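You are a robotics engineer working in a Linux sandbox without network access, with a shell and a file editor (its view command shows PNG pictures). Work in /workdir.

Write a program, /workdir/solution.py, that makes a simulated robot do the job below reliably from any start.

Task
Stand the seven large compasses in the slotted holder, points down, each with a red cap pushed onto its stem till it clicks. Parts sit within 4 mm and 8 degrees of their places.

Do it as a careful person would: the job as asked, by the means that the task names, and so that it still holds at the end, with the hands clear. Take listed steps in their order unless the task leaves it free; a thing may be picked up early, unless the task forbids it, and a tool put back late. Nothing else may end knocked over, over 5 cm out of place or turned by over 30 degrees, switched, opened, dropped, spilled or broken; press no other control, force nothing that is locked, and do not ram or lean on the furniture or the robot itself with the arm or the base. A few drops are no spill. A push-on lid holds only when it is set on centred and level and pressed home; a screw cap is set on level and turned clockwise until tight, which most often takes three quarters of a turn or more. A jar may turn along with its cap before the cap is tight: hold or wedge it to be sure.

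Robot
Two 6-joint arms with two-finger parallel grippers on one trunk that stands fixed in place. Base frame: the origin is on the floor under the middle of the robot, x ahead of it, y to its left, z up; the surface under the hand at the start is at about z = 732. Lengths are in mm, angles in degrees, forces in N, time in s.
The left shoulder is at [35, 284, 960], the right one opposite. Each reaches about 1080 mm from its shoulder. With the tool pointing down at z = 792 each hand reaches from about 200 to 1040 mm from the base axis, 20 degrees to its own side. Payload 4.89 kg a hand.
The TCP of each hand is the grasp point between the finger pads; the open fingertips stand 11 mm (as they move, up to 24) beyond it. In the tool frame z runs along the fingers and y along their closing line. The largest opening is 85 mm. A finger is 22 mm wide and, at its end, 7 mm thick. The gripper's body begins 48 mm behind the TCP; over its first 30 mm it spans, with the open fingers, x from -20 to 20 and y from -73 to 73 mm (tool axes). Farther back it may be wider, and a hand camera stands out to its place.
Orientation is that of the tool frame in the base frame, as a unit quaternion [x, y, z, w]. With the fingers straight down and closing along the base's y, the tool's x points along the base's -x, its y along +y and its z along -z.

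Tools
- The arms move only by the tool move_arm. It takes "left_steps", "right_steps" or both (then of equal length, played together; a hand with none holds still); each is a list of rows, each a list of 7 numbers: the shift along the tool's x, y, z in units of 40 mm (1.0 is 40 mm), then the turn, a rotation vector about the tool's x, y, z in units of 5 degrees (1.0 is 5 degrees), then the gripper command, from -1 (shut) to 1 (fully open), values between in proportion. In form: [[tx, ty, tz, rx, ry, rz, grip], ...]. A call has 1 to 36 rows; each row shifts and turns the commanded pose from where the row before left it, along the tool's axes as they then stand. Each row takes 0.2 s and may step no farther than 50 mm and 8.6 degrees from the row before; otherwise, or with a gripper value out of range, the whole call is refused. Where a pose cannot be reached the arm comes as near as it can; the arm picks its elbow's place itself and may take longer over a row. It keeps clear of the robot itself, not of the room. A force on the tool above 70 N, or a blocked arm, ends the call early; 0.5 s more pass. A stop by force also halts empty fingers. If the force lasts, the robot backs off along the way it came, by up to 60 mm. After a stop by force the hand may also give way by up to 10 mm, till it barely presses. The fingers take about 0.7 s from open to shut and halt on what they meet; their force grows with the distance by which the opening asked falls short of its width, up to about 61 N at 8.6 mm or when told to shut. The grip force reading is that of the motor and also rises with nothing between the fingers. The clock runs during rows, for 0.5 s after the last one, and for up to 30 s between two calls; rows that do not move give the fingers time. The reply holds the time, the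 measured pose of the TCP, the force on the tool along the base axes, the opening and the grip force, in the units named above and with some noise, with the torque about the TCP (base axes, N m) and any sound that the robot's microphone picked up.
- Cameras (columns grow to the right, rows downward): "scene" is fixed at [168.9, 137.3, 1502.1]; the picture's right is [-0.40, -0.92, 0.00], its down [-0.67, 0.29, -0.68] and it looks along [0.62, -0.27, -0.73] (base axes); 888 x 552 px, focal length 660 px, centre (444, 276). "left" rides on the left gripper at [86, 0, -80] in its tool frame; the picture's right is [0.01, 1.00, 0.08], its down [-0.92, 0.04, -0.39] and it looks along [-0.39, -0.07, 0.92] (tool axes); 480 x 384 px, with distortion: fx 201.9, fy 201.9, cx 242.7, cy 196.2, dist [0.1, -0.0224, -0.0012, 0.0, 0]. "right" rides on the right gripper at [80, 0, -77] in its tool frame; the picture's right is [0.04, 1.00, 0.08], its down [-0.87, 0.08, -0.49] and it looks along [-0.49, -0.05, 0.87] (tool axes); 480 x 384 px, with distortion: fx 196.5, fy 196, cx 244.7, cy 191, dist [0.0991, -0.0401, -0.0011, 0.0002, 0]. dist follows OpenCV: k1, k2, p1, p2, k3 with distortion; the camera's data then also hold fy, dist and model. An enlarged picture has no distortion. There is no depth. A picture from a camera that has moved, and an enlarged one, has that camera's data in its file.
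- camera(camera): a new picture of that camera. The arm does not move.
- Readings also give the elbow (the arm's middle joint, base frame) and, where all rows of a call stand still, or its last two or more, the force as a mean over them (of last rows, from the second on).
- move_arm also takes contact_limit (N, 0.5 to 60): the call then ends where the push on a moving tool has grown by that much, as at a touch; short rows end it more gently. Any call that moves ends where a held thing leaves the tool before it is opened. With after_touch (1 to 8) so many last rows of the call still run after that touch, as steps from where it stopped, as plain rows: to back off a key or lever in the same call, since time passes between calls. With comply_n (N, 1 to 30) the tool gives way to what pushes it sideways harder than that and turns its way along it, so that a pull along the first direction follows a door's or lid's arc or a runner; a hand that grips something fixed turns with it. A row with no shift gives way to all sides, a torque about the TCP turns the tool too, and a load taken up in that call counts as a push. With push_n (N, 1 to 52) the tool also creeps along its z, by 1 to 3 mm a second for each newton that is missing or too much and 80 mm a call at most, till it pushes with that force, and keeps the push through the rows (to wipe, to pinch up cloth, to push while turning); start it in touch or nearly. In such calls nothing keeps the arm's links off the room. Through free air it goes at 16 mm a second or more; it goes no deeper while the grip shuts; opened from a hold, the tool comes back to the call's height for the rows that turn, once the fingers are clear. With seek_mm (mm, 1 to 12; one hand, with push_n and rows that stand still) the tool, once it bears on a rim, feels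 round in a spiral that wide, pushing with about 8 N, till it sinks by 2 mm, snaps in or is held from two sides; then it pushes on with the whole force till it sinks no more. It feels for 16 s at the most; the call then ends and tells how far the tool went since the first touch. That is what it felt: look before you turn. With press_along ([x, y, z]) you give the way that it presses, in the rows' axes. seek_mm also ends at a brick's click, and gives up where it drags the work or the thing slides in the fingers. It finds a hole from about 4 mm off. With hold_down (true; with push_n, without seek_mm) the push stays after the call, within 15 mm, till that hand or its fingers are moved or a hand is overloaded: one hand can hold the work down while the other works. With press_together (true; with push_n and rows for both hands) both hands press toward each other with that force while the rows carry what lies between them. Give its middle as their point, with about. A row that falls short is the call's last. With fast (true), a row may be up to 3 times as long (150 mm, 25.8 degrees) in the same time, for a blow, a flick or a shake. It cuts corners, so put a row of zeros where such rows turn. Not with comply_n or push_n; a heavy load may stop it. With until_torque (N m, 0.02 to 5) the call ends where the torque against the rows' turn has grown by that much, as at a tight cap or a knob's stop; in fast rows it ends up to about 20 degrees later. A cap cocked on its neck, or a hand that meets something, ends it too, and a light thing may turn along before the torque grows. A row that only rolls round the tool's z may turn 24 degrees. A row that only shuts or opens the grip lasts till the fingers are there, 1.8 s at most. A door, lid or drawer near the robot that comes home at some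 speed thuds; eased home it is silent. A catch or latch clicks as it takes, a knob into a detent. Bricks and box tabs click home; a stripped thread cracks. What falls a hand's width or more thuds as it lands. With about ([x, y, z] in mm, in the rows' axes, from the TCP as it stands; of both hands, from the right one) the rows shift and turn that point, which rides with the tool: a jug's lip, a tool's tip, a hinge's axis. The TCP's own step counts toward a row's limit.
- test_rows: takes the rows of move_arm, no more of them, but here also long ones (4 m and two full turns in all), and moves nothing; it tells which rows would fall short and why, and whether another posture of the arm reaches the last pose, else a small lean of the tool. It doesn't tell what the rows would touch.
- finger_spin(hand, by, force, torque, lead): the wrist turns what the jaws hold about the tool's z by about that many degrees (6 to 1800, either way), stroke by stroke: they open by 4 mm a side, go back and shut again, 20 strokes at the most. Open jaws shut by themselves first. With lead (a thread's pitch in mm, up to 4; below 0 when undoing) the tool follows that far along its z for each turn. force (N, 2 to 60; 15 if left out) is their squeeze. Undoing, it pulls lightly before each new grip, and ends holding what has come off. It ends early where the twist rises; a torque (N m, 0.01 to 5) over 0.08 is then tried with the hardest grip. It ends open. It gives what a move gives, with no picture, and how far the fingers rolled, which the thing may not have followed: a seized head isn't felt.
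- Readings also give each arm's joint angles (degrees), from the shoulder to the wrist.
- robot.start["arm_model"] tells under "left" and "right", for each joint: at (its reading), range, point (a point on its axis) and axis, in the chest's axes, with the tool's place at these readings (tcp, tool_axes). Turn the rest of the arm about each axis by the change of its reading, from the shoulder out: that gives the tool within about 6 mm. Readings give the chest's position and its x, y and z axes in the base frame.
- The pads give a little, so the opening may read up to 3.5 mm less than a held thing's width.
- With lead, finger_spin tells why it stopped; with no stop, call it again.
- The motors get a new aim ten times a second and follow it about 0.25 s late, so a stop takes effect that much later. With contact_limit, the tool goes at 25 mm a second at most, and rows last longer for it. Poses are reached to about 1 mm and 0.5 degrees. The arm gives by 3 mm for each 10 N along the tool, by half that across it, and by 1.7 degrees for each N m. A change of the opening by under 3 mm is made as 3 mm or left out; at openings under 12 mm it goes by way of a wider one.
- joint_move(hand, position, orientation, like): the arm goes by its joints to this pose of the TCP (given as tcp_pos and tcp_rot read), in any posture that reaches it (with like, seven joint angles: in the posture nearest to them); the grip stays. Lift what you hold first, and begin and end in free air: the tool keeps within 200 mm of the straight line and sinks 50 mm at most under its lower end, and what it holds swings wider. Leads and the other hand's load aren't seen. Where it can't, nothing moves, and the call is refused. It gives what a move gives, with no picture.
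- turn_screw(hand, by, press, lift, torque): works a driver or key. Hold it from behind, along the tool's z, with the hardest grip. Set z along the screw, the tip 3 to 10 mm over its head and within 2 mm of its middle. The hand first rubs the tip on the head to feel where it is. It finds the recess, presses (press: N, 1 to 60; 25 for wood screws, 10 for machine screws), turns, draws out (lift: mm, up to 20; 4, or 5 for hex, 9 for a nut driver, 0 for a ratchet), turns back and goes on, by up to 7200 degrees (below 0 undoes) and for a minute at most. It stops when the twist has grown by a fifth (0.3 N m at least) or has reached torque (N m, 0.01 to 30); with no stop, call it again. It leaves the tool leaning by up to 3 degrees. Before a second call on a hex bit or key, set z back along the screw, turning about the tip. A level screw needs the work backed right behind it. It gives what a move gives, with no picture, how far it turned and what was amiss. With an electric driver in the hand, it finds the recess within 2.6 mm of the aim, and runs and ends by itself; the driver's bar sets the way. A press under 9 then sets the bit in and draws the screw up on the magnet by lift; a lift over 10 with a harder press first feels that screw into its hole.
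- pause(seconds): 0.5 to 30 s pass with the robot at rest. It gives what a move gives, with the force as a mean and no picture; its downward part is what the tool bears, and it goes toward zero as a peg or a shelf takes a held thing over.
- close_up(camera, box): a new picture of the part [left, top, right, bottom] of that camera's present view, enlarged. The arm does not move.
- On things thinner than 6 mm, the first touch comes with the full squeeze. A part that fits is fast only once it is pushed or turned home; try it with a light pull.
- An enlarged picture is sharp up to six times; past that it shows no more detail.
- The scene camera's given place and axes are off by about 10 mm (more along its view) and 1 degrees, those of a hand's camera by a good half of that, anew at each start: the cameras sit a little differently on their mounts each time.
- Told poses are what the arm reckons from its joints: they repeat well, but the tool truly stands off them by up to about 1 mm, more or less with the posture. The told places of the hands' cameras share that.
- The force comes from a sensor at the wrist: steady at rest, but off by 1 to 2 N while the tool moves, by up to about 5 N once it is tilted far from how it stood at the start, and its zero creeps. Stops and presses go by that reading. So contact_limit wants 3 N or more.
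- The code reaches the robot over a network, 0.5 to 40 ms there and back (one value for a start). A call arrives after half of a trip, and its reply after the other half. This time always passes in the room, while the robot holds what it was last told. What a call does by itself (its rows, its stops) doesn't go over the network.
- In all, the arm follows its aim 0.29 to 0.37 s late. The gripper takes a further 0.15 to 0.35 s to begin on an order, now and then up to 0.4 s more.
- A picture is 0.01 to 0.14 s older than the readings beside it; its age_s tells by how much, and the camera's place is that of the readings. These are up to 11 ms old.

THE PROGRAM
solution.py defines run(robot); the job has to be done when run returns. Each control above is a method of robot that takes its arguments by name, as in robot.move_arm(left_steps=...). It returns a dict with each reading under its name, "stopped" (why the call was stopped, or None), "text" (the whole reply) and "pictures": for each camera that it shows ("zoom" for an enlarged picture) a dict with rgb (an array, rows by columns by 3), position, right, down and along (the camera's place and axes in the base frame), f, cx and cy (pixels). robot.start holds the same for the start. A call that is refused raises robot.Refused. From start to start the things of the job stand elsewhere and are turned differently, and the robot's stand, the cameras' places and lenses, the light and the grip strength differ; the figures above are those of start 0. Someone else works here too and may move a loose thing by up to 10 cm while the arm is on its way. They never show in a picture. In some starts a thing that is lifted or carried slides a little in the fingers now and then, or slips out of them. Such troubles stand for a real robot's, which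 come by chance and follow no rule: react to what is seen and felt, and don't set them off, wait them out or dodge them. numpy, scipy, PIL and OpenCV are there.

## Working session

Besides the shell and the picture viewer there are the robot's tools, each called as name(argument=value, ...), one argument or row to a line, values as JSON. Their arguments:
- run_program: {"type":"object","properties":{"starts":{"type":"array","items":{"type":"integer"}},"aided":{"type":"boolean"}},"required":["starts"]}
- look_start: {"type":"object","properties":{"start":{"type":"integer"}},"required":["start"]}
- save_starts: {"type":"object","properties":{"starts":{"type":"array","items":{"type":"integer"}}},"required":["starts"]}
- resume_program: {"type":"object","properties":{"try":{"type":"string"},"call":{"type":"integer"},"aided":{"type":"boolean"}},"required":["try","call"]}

Start 0 reads:
time_s: 0.0
left_tcp_pos: [646.2, 178.2, 1056.3]
left_tcp_rot: [0.0, 1.0, 0.0, 0.001]
left_wrist_force: [0.0, 0.0, 0.0]
left_torque: [0.0, 0.0, 0.0]
left_grip_width: 85.2
left_finger_force: 0.1
left_joint angles: [10.2, 18.2, 0.0, 81.4, 99.7, 90.0, 10.2]
left_elbow: [190.0, 390.0, 1363.9]
right_tcp_pos: [560.1, -297.2, 1046.6]
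right_tcp_rot: [0.0, 1.0, 0.0, 0.0]
right_wrist_force: [0.0, 0.0, 0.0]
right_torque: [0.0, 0.0, 0.0]
right_grip_width: 85.2
right_finger_force: 0.2
right_joint angles: [-1.4, 2.3, 0.0, 101.9, 104.1, 90.0, -1.3]
right_elbow: [77.0, -413.1, 1385.0]
chest position: [0.0, 0.1, 959.9]
chest axes: [[1.0, 0.0004, 0.0], [-0.0004, 1.0, 0.0], [0.0, 0.0, 1.0]]
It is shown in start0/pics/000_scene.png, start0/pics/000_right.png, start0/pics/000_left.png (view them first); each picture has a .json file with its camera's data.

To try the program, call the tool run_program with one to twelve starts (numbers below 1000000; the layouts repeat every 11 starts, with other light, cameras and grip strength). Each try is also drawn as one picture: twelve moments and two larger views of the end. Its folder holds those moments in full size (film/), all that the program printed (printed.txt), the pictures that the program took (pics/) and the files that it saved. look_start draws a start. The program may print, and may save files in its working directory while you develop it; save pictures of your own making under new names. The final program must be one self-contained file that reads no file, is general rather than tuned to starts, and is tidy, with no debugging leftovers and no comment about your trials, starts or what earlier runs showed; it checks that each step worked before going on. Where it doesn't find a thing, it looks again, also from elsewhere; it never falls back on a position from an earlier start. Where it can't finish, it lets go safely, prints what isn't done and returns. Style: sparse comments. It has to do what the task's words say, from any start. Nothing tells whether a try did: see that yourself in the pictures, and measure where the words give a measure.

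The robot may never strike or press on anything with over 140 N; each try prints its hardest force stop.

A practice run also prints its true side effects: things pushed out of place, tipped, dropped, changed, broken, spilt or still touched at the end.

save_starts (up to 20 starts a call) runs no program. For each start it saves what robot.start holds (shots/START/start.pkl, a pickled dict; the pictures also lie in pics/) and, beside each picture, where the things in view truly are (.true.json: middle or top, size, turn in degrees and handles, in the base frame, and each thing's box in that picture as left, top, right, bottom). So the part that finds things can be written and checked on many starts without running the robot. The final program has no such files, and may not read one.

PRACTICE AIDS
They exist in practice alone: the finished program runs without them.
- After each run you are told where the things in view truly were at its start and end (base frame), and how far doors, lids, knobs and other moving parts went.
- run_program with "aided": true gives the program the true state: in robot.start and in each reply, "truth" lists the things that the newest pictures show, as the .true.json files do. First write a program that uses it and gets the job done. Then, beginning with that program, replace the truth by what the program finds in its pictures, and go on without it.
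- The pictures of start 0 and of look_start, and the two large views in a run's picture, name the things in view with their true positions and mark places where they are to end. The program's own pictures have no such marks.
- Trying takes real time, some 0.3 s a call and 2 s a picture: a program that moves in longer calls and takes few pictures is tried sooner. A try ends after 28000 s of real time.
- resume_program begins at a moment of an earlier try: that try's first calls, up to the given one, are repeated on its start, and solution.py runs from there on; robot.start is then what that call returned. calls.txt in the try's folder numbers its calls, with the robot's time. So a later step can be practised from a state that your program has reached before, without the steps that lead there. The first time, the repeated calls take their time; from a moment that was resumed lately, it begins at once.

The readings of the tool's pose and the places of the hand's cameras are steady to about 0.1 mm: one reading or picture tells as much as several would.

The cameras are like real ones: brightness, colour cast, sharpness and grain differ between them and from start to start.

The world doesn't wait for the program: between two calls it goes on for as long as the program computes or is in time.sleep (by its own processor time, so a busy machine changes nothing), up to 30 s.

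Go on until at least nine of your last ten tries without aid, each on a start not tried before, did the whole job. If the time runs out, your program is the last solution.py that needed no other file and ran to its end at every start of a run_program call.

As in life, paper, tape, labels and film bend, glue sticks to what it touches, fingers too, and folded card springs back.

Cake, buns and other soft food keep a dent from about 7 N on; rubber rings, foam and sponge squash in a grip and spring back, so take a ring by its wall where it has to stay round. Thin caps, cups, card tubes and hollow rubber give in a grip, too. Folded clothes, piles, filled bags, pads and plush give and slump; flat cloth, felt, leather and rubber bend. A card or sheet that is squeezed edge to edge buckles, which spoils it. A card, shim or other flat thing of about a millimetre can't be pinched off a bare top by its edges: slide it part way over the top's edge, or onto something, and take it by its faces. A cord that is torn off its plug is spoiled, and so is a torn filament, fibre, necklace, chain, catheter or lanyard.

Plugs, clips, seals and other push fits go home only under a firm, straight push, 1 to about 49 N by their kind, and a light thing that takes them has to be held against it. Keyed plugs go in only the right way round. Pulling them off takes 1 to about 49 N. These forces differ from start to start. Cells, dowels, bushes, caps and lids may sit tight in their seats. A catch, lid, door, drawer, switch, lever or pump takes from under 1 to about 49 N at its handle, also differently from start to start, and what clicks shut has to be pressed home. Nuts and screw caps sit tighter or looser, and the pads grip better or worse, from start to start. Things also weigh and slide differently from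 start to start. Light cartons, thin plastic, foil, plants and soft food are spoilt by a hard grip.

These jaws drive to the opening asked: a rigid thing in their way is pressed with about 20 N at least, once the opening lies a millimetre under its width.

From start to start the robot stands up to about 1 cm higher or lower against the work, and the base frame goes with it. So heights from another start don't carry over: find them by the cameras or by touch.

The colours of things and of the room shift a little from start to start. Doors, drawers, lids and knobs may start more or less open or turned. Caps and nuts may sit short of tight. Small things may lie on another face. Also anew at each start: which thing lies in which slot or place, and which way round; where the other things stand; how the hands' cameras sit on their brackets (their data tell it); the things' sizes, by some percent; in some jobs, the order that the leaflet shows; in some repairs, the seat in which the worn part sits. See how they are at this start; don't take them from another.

```bash
cd /workdir; ls -laR . | head -50; cat start0/pics/*.json; nproc; free -g; python3 -c "import cv2, scipy, numpy; print(cv2.__version__, scipy.__version__, numpy.__version__)"
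```

```text
.:
total 16
drwxr-xr-x  4 agent agent 4096 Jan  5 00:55 .
drwxr-xr-x 22 root  root  4096 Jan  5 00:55 ..
drwxr-xr-x  2 agent agent 4096 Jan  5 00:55 pics
drwxr-xr-x  3 agent agent 4096 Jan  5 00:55 start0

./pics:
total 8
drwxr-xr-x 2 agent agent 4096 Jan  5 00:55 .
drwxr-xr-x 4 agent agent 4096 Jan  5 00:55 ..

./start0:
total 12
drwxr-xr-x 3 agent agent 4096 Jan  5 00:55 .
drwxr-xr-x 4 agent agent 4096 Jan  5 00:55 ..
drwxr-xr-x 2 agent agent 4096 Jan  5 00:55 pics

./start0/pics:
total 1212
drwxr-xr-x 2 agent agent   4096 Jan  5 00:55 .
drwxr-xr-x 3 agent agent   4096 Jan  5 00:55 ..
-rw-r--r-- 1 agent agent    271 Jan  1  1970 000_left.json
-rw-r--r-- 1 agent agent 265504 Jan  1  1970 000_left.png
-rw-r--r-- 1 agent agent    275 Jan  1  1970 000_right.json
-rw-r--r-- 1 agent agent 294798 Jan  1  1970 000_right.png
-rw-r--r-- 1 agent agent    197 Jan  1  1970 000_scene.json
-rw-r--r-- 1 agent agent 657181 Jan  1  1970 000_scene.png
{"position": [559.3, 178.8, 1136.2], "right": [-0.0074, 0.9969, -0.0784], "down": [0.9198, 0.0376, 0.3906], "along": [0.3924, -0.0693, -0.9172], "f": 201.9, "cx": 242.7, "cy": 196.2, "fy": 201.9, "dist": [0.1, -0.0224, -0.0012, 0.0, 0], "model": "radial", "age_s": 0.047}{"position": [480.0, -297.2, 1123.9], "right": [-0.0402, 0.9955, -0.085], "down": [0.868, 0.0769, 0.4907], "along": [0.495, -0.0541, -0.8672], "f": 196.5, "cx": 244.7, "cy": 191.0, "fy": 196.0, "dist": [0.0991, -0.0401, -0.0011, 0.0002, 0], "model": "radial", "age_s": 0.029}{"position": [168.9, 137.3, 1502.1], "right": [-0.4015, -0.9158, 0.0], "down": [-0.6718, 0.2946, -0.6796], "along": [0.6224, -0.2729, -0.7336], "f": 659.6, "cx": 444.0, "cy": 276.0, "age_s": 0.022}2
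               total        used        free      shared  buff/cache   available
Mem:               3           0           3           0           0           3
Swap:              0           0           0
4.12.0 1.16.1 2.3.5
```

View /workdir/start0/pics/000_scene.png

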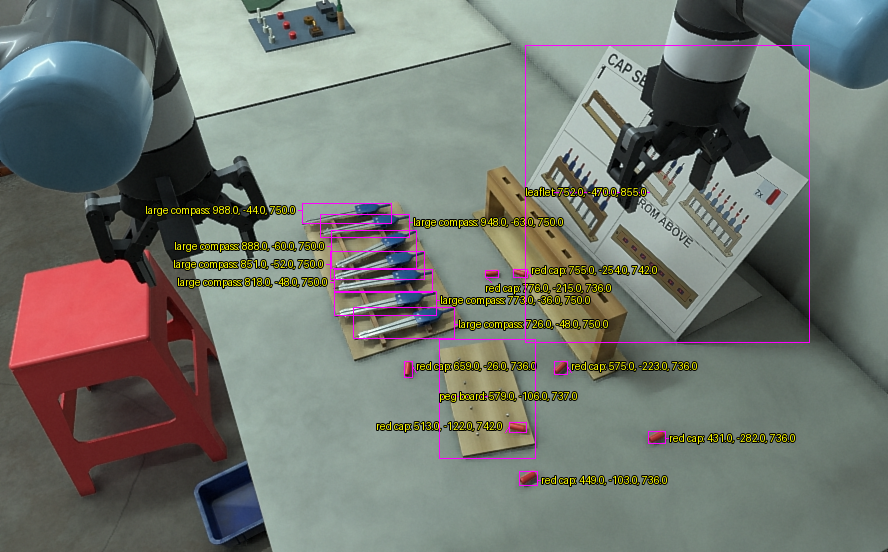

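View /workdir/start0/pics/000_right.png

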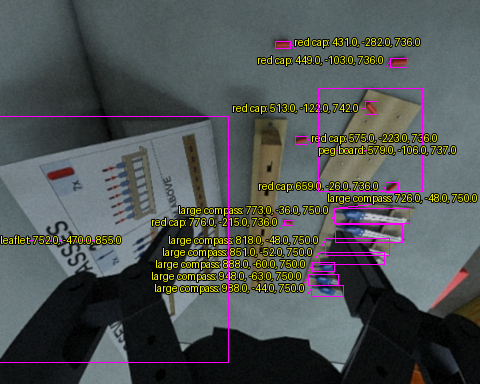

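View /workdir/start0/pics/000_left.png

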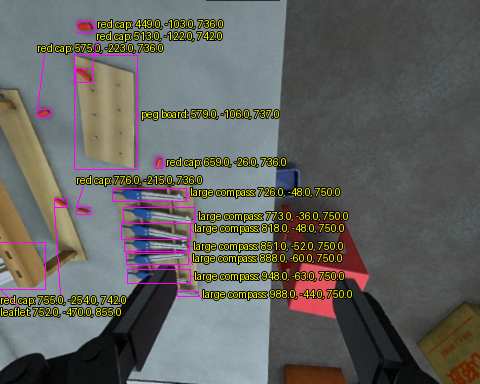

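save_starts(
  starts=[0,1,2,3,4,5,6,7,8,9,10,11,12,13,14,15,16,17,18,19],
)

```text
shots/0: start.pkl, pics/000_scene.true.json, pics/000_right.true.json, pics/000_left.true.json
shots/1: start.pkl, pics/000_scene.true.json, pics/000_right.true.json, pics/000_left.true.json
shots/2: start.pkl, pics/000_scene.true.json, pics/000_right.true.json, pics/000_left.true.json
shots/3: start.pkl, pics/000_scene.true.json, pics/000_right.true.json, pics/000_left.true.json
shots/4: start.pkl, pics/000_scene.true.json, pics/000_right.true.json, pics/000_left.true.json
shots/5: start.pkl, pics/000_scene.true.json, pics/000_right.true.json, pics/000_left.true.json
shots/6: start.pkl, pics/000_scene.true.json, pics/000_right.true.json, pics/000_left.true.json
shots/7: start.pkl, pics/000_scene.true.json, pics/000_right.true.json, pics/000_left.true.json
shots/8: start.pkl, pics/000_scene.true.json, pics/000_right.true.json, pics/000_left.true.json
shots/9: start.pkl, pics/000_scene.true.json, pics/000_right.true.json, pics/000_left.true.json
shots/10: start.pkl, pics/000_scene.true.json, pics/000_right.true.json, pics/000_left.true.json
shots/11: start.pkl, pics/000_scene.true.json, pics/000_right.true.json, pics/000_left.true.json
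shots/12: start.pkl, pics/000_scene.true.json, pics/000_right.true.json, pics/000_left.true.json
shots/13: start.pkl, pics/000_scene.true.json, pics/000_right.true.json, pics/000_left.true.json
shots/14: start.pkl, pics/000_scene.true.json, pics/000_right.true.json, pics/000_left.true.json
shots/15: start.pkl, pics/000_scene.true.json, pics/000_right.true.json, pics/000_left.true.json
shots/16: start.pkl, pics/000_scene.true.json, pics/000_right.true.json, pics/000_left.true.json
shots/17: start.pkl, pics/000_scene.true.json, pics/000_right.true.json, pics/000_left.true.json
shots/18: start.pkl, pics/000_scene.true.json, pics/000_right.true.json, pics/000_left.true.json
shots/19: start.pkl, pics/000_scene.true.json, pics/000_right.true.json, pics/000_left.true.json
```

```bash
cd /workdir; ls -R shots | head -30; cat shots/0/pics/*scene.true.json
```

```text
shots:
0
1
10
11
12
13
14
15
16
17
18
19
2
3
4
5
6
7
8
9

shots/0:
pics
start.pkl

shots/0/pics:
000_left.json
000_left.png
000_left.true.json
{"time_s": 0.0, "things": [{"name": "large compass", "centre": [988.0, -44.0, 750.0], "size": [22.0, 12.0, 155.0], "yaw": 174.0, "tilt": 90, "foot_top_z": [744.0, 756.0], "box": [302, 203, 391, 223]}, {"name": "large compass", "centre": [948.0, -63.0, 750.0], "size": [22.0, 12.0, 155.0], "yaw": -7.0, "tilt": 90, "foot_top_z": [744.0, 756.0], "box": [320, 214, 409, 237]}, {"name": "large compass", "centre": [888.0, -60.0, 750.0], "size": [22.0, 12.0, 155.0], "yaw": -171.0, "tilt": 90, "foot_top_z": [744.0, 756.0], "box": [331, 230, 416, 268]}, {"name": "large compass", "centre": [851.0, -52.0, 750.0], "size": [22.0, 12.0, 155.0], "yaw": 178.0, "tilt": 90, "foot_top_z": [744.0, 756.0], "box": [330, 251, 424, 279]}, {"name": "large compass", "centre": [818.0, -48.0, 750.0], "size":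 [22.0, 12.0, 155.0], "yaw": -11.0, "tilt": 90, "foot_top_z": [744.0, 756.0], "box": [334, 269, 432, 292]}, {"name": "large compass", "centre": [773.0, -36.0, 750.0], "size": [22.0, 12.0, 155.0], "yaw": 173.0, "tilt": 90, "foot_top_z": [744.0, 756.0], "box": [334, 291, 436, 315]}, {"name": "large compass", "centre": [726.0, -48.0, 750.0], "size": [22.0, 12.0, 155.0], "yaw": 177.0, "tilt": 90, "foot_top_z": [744.0, 756.0], "box": [353, 307, 454, 338]}, {"name": "red cap", "centre": [659.0, -26.0, 736.0], "size": [9.0, 9.0, 21.0], "yaw": 152.0, "tilt": 90, "foot_top_z": [732.0, 741.0], "box": [404, 361, 412, 377]}, {"name": "red cap", "centre": [776.0, -215.0, 736.0], "size": [9.0, 9.0, 21.0], "yaw": 75.0, "tilt": 90, "foot_top_z": [732.0, 741.0], "box": [485, 270, 498, 277]}, {"name": "red cap", "centre": [449.0, -103.0, 736.0], "size": [9.0, 9.0, 21.0], "yaw": -83.0, "tilt": 90, "foot_top_z": [732.0, 741.0], "box": [519, 471, 537, 485]}, {"name": "red cap", "centre": [575.0, -223.0, 736.0], "size": [9.0, 9.0, 21.0], "yaw": 111.0, "tilt": 90, "foot_top_z": [732.0, 741.0], "box": [554, 361, 567, 374]}, {"name": "red cap", "centre": [755.0, -254.0, 742.0], "size": [9.0, 9.0, 21.0], "yaw": -48.0, "tilt": 90, "foot_top_z": [736.0, 748.0], "box": [513, 269, 527, 277]}, {"name": "red cap", "centre": [513.0, -122.0, 742.0], "size": [9.0, 9.0, 21.0], "yaw": 51.0, "tilt": 90, "foot_top_z": [738.0, 747.0], "box": [509, 422, 526, 432]}, {"name": "red cap", "centre": [431.0, -282.0, 736.0], "size": [9.0, 9.0, 21.0], "yaw": 93.0, "tilt": 90, "foot_top_z": [732.0, 741.0], "box": [648, 431, 665, 443]}, {"name": "leaflet", "centre": [752.0, -470.0, 855.0], "size": [390.0, 179.0, 246.0], "yaw": -174.0, "tilt": 0, "foot_top_z": [732.0, 978.0], "box": [525, 45, 809, 342]}, {"name": "peg board",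 "centre": [579.0, -106.0, 737.0], "size": [170.0, 95.0, 11.0], "yaw": 167.0, "tilt": 0, "foot_top_z": [732.0, 743.0], "box": [439, 339, 535, 458]}]}
```

```bash
cd /workdir; cat > /tmp/a.py <<'E'
import pickle, numpy as np, json
from PIL import Image
s=pickle.load(open('shots/0/start.pkl','rb'))
for k,v in s.items():
    if k!='pictures': print(k, v)
for k,v in s['pictures'].items(): print(k,{a:(b if a!='rgb' else b.shape) for a,b in v.items()})
ims=[pickle.load(open(f'shots/{i}/start.pkl','rb'))['pictures']['scene']['rgb'] for i in range(12)]
for j in range(3):
    Image.fromarray(np.vstack([np.hstack(ims[4*j:4*j+2]),np.hstack(ims[4*j+2:4*j+4])])).save(f'/tmp/m{j}.png')
E
python3 /tmp/a.py
```

```text
stopped None
text time_s: 0.0
left_tcp_pos: [646.2, 178.2, 1056.3]
left_tcp_rot: [0.0, 1.0, 0.0, 0.001]
left_wrist_force: [0.0, 0.0, 0.0]
left_torque: [0.0, 0.0, 0.0]
left_grip_width: 85.2
left_finger_force: 0.1
left_joint angles: [10.2, 18.2, 0.0, 81.4, 99.7, 90.0, 10.2]
left_elbow: [190.0, 390.0, 1363.9]
right_tcp_pos: [560.1, -297.2, 1046.6]
right_tcp_rot: [0.0, 1.0, 0.0, 0.0]
right_wrist_force: [0.0, 0.0, 0.0]
right_torque: [0.0, 0.0, 0.0]
right_grip_width: 85.2
right_finger_force: 0.2
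right_joint angles: [-1.4, 2.3, 0.0, 101.9, 104.1, 90.0, -1.3]
right_elbow: [77.0, -413.1, 1385.0]
chest position: [0.0, 0.1, 959.9]
chest axes: [[1.0, 0.0004, 0.0], [-0.0004, 1.0, 0.0], [0.0, 0.0, 1.0]]
time_s 0.0
left_tcp_pos [646.2, 178.2, 1056.3]
left_tcp_rot [0.0, 1.0, 0.0, 0.001]
left_wrist_force [0.0, 0.0, 0.0]
left_torque [0.0, 0.0, 0.0]
left_grip_width 85.2
left_finger_force 0.1
left_joint angles [10.2, 18.2, 0.0, 81.4, 99.7, 90.0, 10.2]
left_elbow [190.0, 390.0, 1363.9]
right_tcp_pos [560.1, -297.2, 1046.6]
right_tcp_rot [0.0, 1.0, 0.0, 0.0]
right_wrist_force [0.0, 0.0, 0.0]
right_torque [0.0, 0.0, 0.0]
right_grip_width 85.2
right_finger_force 0.2
right_joint angles [-1.4, 2.3, 0.0, 101.9, 104.1, 90.0, -1.3]
right_elbow [77.0, -413.1, 1385.0]
chest position [0.0, 0.1, 959.9]
chest axes [[1.0, 0.0004, 0.0], [-0.0004, 1.0, 0.0], [0.0, 0.0, 1.0]]
arm_model {'left': {'at': [10.24, 18.24, 0.0, 81.37, 99.67, 90.02, 10.22], 'range': [[-170.0, 170.0], [-95.0, 112.0], [0.0, 0.0], [2.0, 164.0], [-66.0, 273.0], [-170.0, 170.0], [-175.0, 175.0]], 'point': [[60.0, 420.0, 0.0], [35.5, 284.2, 0.0], [35.5, 284.2, 0.0], [189.7, 389.5, 403.6], [570.0, 320.8, 338.2], [547.5, 195.8, 338.2], [646.0, 178.0, 238.3]], 'axis': [[0.0, 0.0, -1.0], [0.1777, 0.9841, 0.0], [0.0, 0.0, 0.0], [0.1777, 0.9841, 0.0], [-0.1777, -0.9841, 0.0], [0.9841, -0.1777, 0.0011], [-0.0011, -0.0001, 1.0]], 'slides': [False, False, False, False, False, False, False], 'tcp': [646.2, 178.1, 96.3], 'tool_axes': [[-1.0, 0.0002, -0.0011], [0.0002, 1.0, 0.0001], [0.0011, 0.0001, -1.0]]}, 'right': {'at': [-1.35, 2.27, 0.0, 101.87, 104.11, 89.98, -1.35], 'range': [[-170.0, 170.0], [-95.0, 112.0], [0.0, 0.0], [2.0, 164.0], [-66.0, 273.0], [-170.0, 170.0], [-175.0, 175.0]], 'point': [[60.0, -420.0, 0.0], [63.3, -282.0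, 0.0], [63.3, -282.0, 0.0], [77.0, -413.4, 424.7], [457.0, -422.4, 328.9], [460.0, -295.4, 328.9], [559.9, -297.7, 228.9]], 'axis': [[0.0, 0.0, 1.0], [0.0236, 0.9997, 0.0], [0.0, 0.0, 0.0], [0.0236, 0.9997, 0.0], [-0.0236, -0.9997, 0.0], [-0.9997, 0.0236, 0.0005], [-0.0005, 0.0004, -1.0]], 'slides': [False, False, False, False, False, False, False], 'tcp': [559.9, -297.7, 86.8], 'tool_axes': [[-1.0, 0.0001, 0.0005], [0.0001, 1.0, 0.0004], [-0.0005, 0.0004, -1.0]]}}
scene {'position': array([ 168.9,  137.3, 1502.1]), 'right': array([-0.4015, -0.9158,  0.    ]), 'down': array([-0.6718,  0.2946, -0.6796]), 'along': array([ 0.6224, -0.2729, -0.7336]), 'f': 659.6, 'cx': 444.0, 'cy': 276.0, 'age_s': 0.022, 'rgb': (552, 888, 3)}
right {'position': array([ 480. , -297.2, 1123.9]), 'right': array([-0.0402,  0.9955, -0.085 ]), 'down': array([0.868 , 0.0769, 0.4907]), 'along': array([ 0.495 , -0.0541, -0.8672]), 'f': 196.5, 'cx': 244.7, 'cy': 191.0, 'fy': 196.0, 'dist': array([ 0.0991, -0.0401, -0.0011,  0.0002,  0.    ]), 'model': 'radial', 'age_s': 0.029, 'rgb': (384, 480, 3)}
left {'position': array([ 559.3,  178.8, 1136.2]), 'right': array([-0.0074,  0.9969, -0.0784]), 'down': array([0.9198, 0.0376, 0.3906]), 'along': array([ 0.3924, -0.0693, -0.9172]), 'f': 201.9, 'cx': 242.7, 'cy': 196.2, 'fy': 201.9, 'dist': array([ 0.1   , -0.0224, -0.0012,  0.    ,  0.    ]), 'model': 'radial', 'age_s': 0.047, 'rgb': (384, 480, 3)}
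```

View /tmp/m0.png

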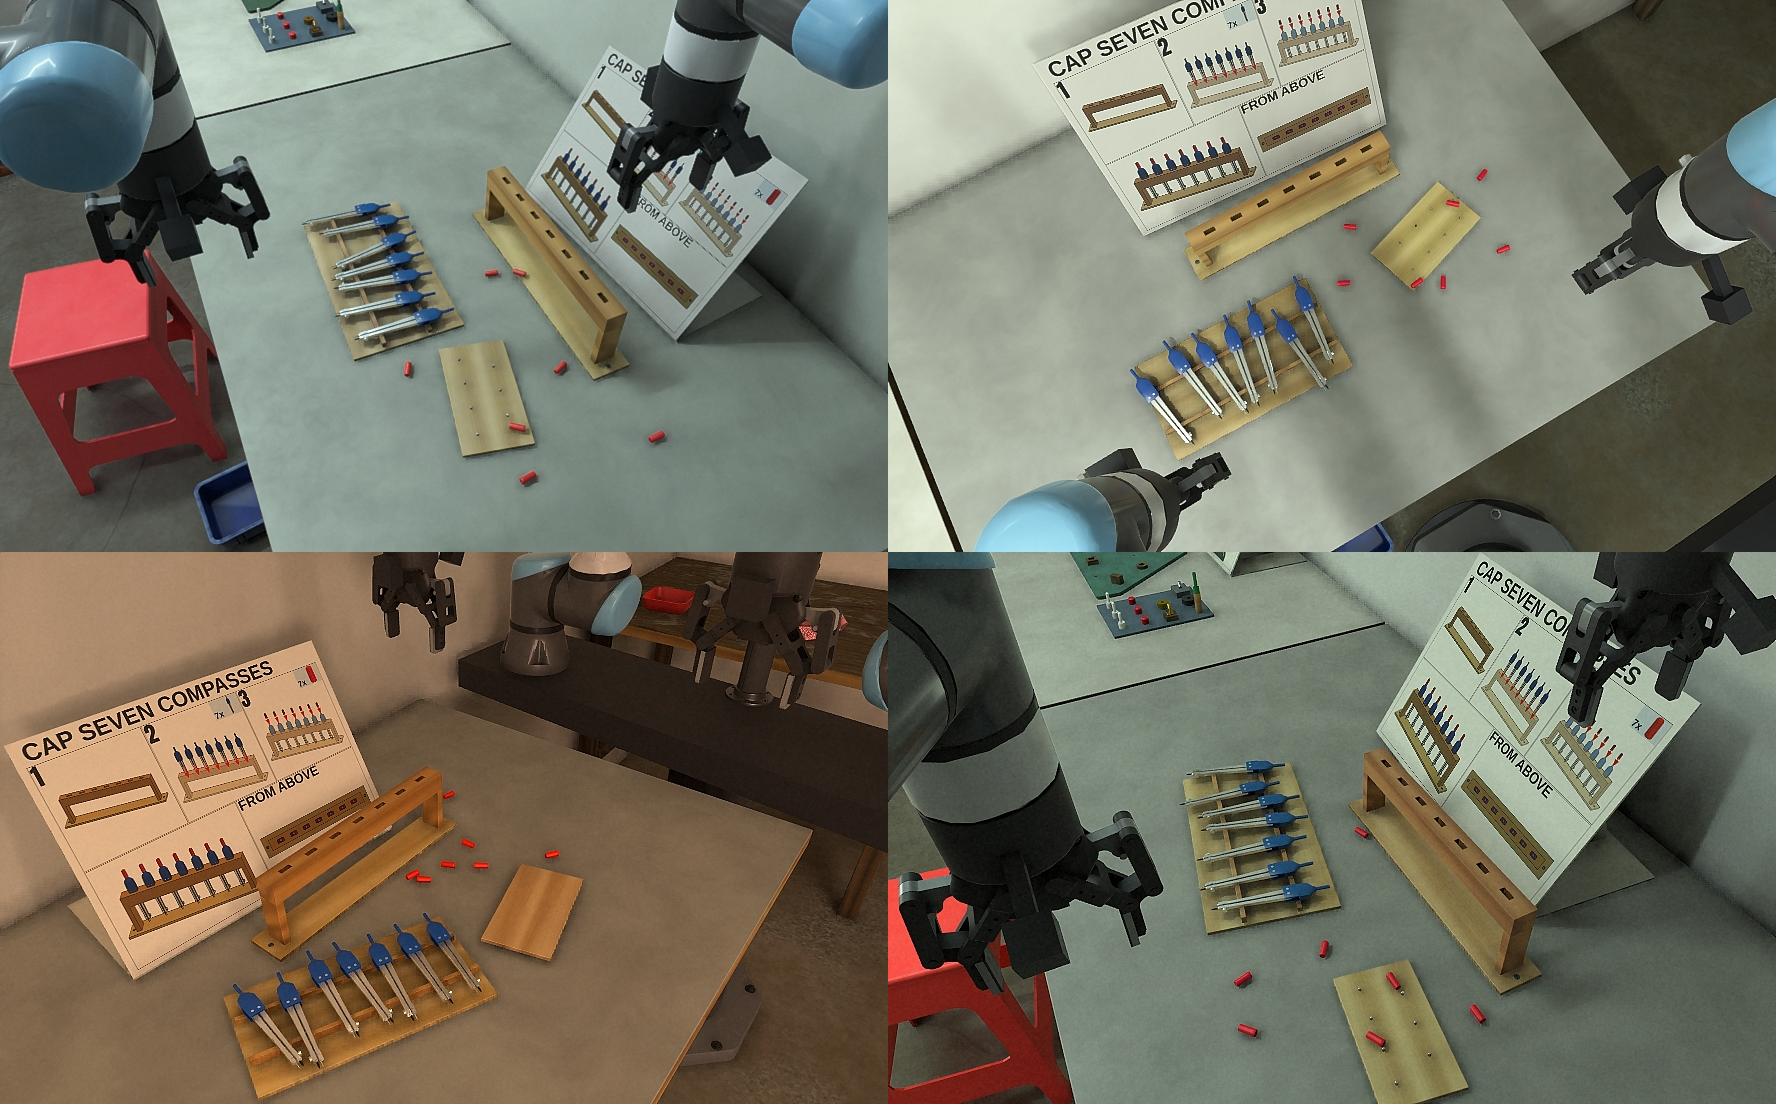

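View /tmp/m1.png

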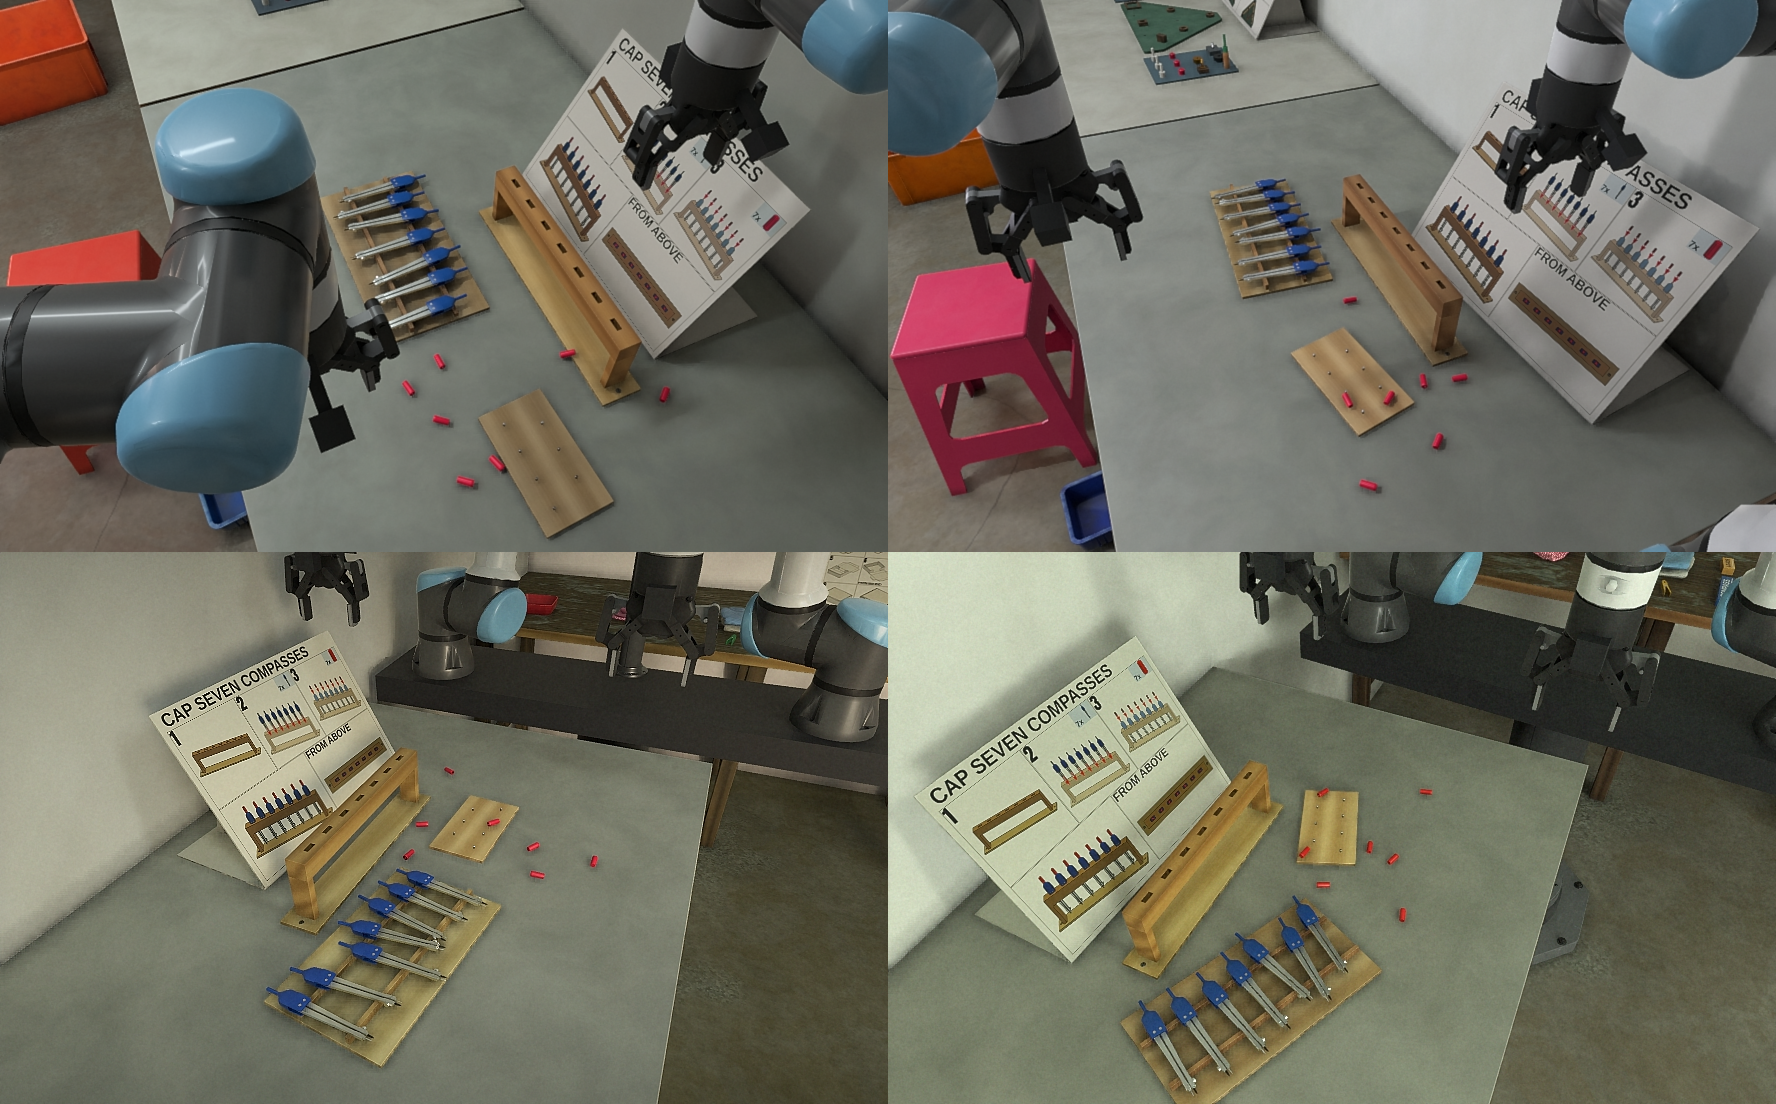

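View /tmp/m2.png

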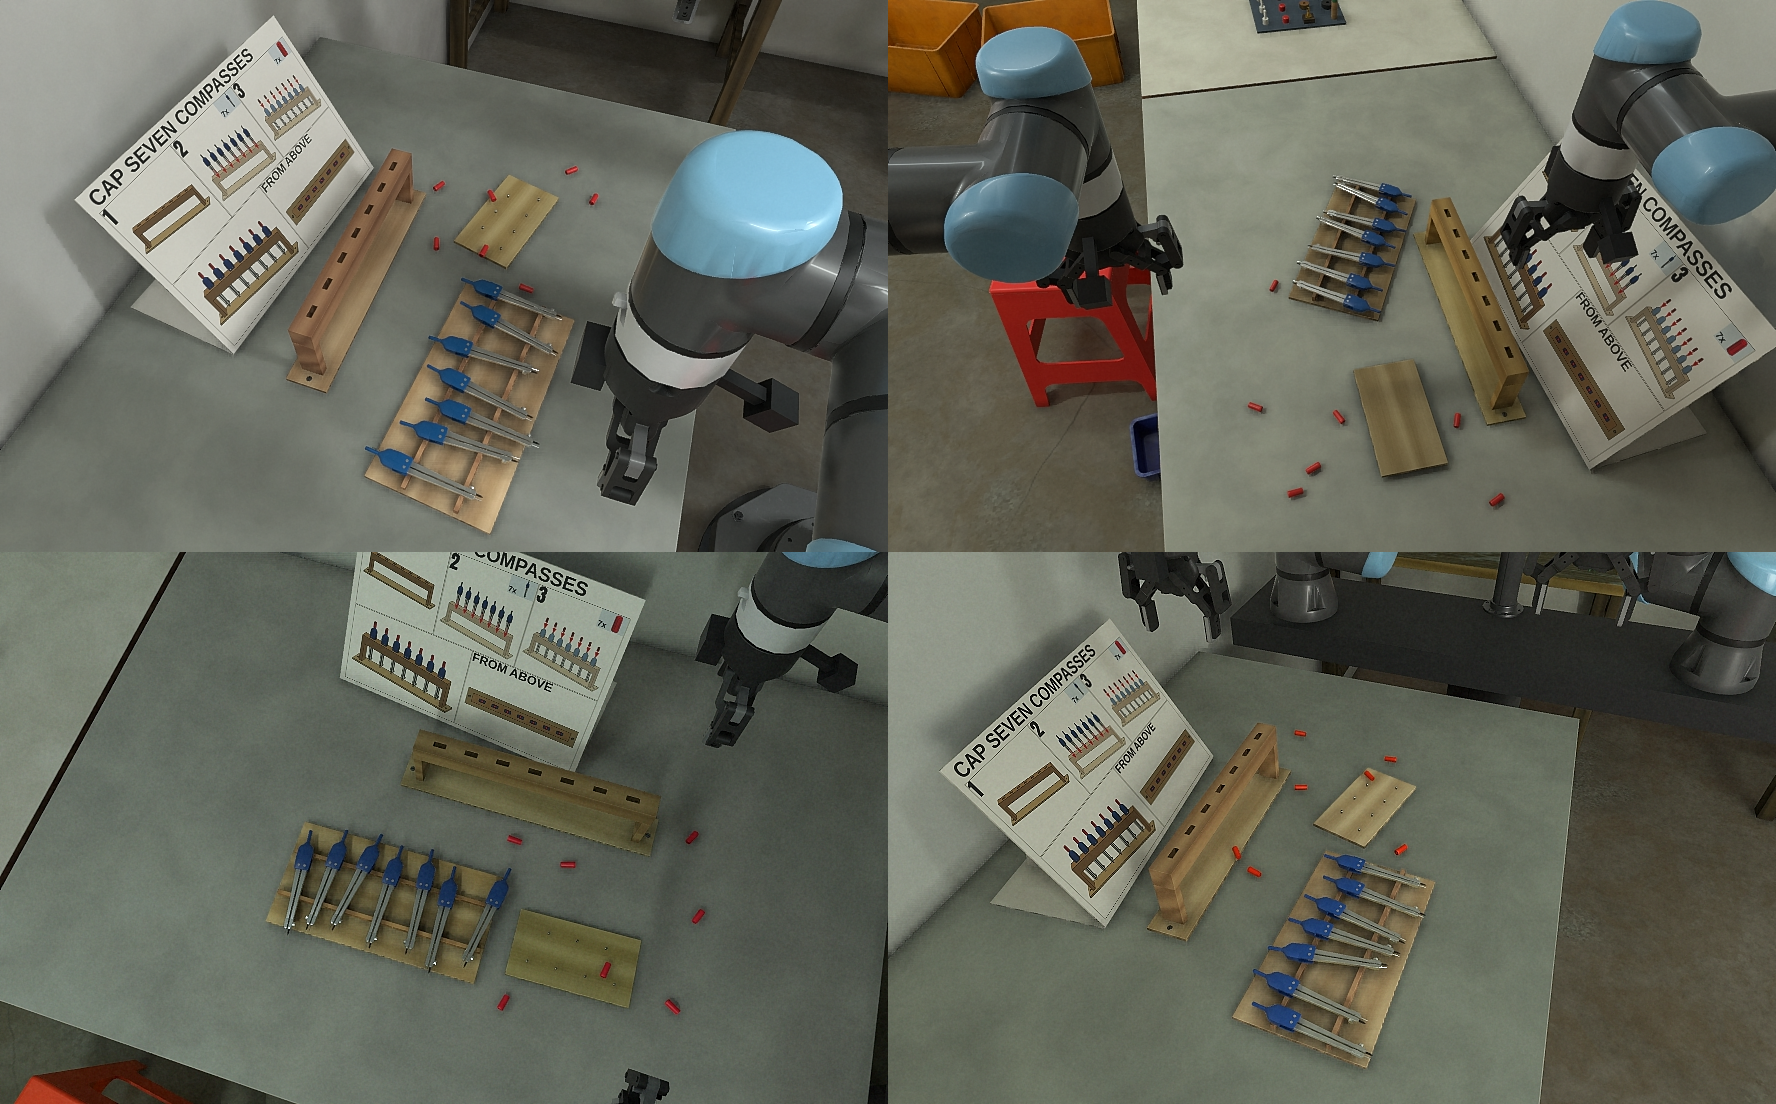

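```bash
cd /workdir; cat > /tmp/a.py <<'E'
import pickle, numpy as np, json
for i in range(20):
    s=pickle.load(open(f'shots/{i}/start.pkl','rb'))
    t=json.load(open(f'shots/{i}/pics/000_scene.true.json'))
    print('==',i,s['left_tcp_pos'],s['right_tcp_pos'],s['pictures']['scene']['position'],s['pictures']['scene']['f'], s['chest position'], [k for k in t if k not in('things','time_s')])
    for h in('left','right'):
        p=s['pictures'][h]; print('  ',h,p['position']-s[h+'_tcp_pos'],p['along'],p['f'])
    for n in ['large compass','red cap']:
        L=[x for x in t['things'] if x['name']==n]
        print('  ',n,L[0]['size'],' '.join('(%d,%d,%d|%d)'%(*x['centre'],x['yaw']) + ('' if x['tilt']==90 else 't%d'%x['tilt']) for x in L))
    if i<11:
      for x in t['things']:
        if x['name'] not in('large compass','red cap'): print('  ',x['name'],x.get('centre'),x['size'],x['yaw'],x['foot_top_z'])
E
python3 /tmp/a.py
```

```text
== 0 [646.2, 178.2, 1056.3] [560.1, -297.2, 1046.6] [ 168.9  137.3 1502.1] 659.6 [0.0, 0.1, 959.9] []
   left [-86.9   0.6  79.9] [ 0.3924 -0.0693 -0.9172] 201.9
   right [-80.1   0.   77.3] [ 0.495  -0.0541 -0.8672] 196.5
   large compass [22.0, 12.0, 155.0] (988,-44,750|174) (948,-63,750|-7) (888,-60,750|-171) (851,-52,750|178) (818,-48,750|-11) (773,-36,750|173) (726,-48,750|177)
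   red cap [9.0, 9.0, 21.0] (659,-26,736|152) (776,-215,736|75) (449,-103,736|-83) (575,-223,736|111) (755,-254,742|-48) (513,-122,742|51) (431,-282,736|93)
   leaflet [752.0, -470.0, 855.0] [390.0, 179.0, 246.0] -174.0 [732.0, 978.0]
   peg board [579.0, -106.0, 737.0] [170.0, 95.0, 11.0] 167.0 [732.0, 743.0]
== 1 [588.4, 293.5, 1069.3] [555.8, -235.8, 1089.9] [ 557.3  122.3 1741.2] 644.0 [0.1, -0.0, 960.0] []
   left [-82.1   7.   79.1] [ 0.4963  0.0468 -0.8669] 153.2
   right [-80.9   0.9  76.4] [ 4.587e-01  1.000e-04 -8.886e-01] 205.2
   large compass [22.0, 12.0, 155.0] (727,326,740|-79) (740,264,740|99) (727,225,740|-85) (727,187,740|-99) (728,148,740|77) (695,100,740|-86) (724,58,740|-98)
   red cap [9.0, 9.0, 21.0] (665,-270,725|-99) (791,-315,725|-69) (669,-156,725|-34) (828,-76,725|54) (773,-242,731|44) (752,-17,725|-117) (690,-117,731|90)Traceback (most recent call last):
  File "/tmp/a.py", line 13, in <module>
    if x['name'] not in('large compass','red cap'): print('  ',x['name'],x.get('centre'),x['size'],x['yaw'],x['foot_top_z'])
                                                                                         ~^^^^^^^^
KeyError: 'size'
```

look_start(
  start=2,
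)

```text
time_s: 0.0
left_tcp_pos: [523.7, 200.2, 1090.0]
left_tcp_rot: [0.0, 1.0, 0.0, 0.0]
left_wrist_force: [0.0, 0.0, 0.0]
left_torque: [0.0, 0.0, 0.0]
left_grip_width: 85.2
left_finger_force: 0.0
left_joint angles: [10.2, 0.9, 0.0, 96.8, 97.7, 90.0, 10.2]
left_elbow: [65.9, 412.2, 1385.1]
right_tcp_pos: [565.8, -263.6, 1037.0]
right_tcp_rot: [0.0, 1.0, 0.0, 0.001]
right_wrist_force: [0.0, 0.0, 0.0]
right_torque: [0.0, 0.0, 0.0]
right_grip_width: 85.2
right_finger_force: 0.0
right_joint angles: [2.5, 4.6, 0.0, 100.9, 105.6, 90.0, 2.5]
right_elbow: [94.2, -412.2, 1384.0]
chest position: [0.1, 0.1, 960.1]
chest axes: [[1.0, 0.0, 0.0], [0.0, 1.0, 0.0], [0.0, 0.0, 1.0]]
pictures: runs/002_start2/pics/000_scene.png, runs/002_start2/pics/000_right.png, runs/002_start2/pics/000_left.png
```

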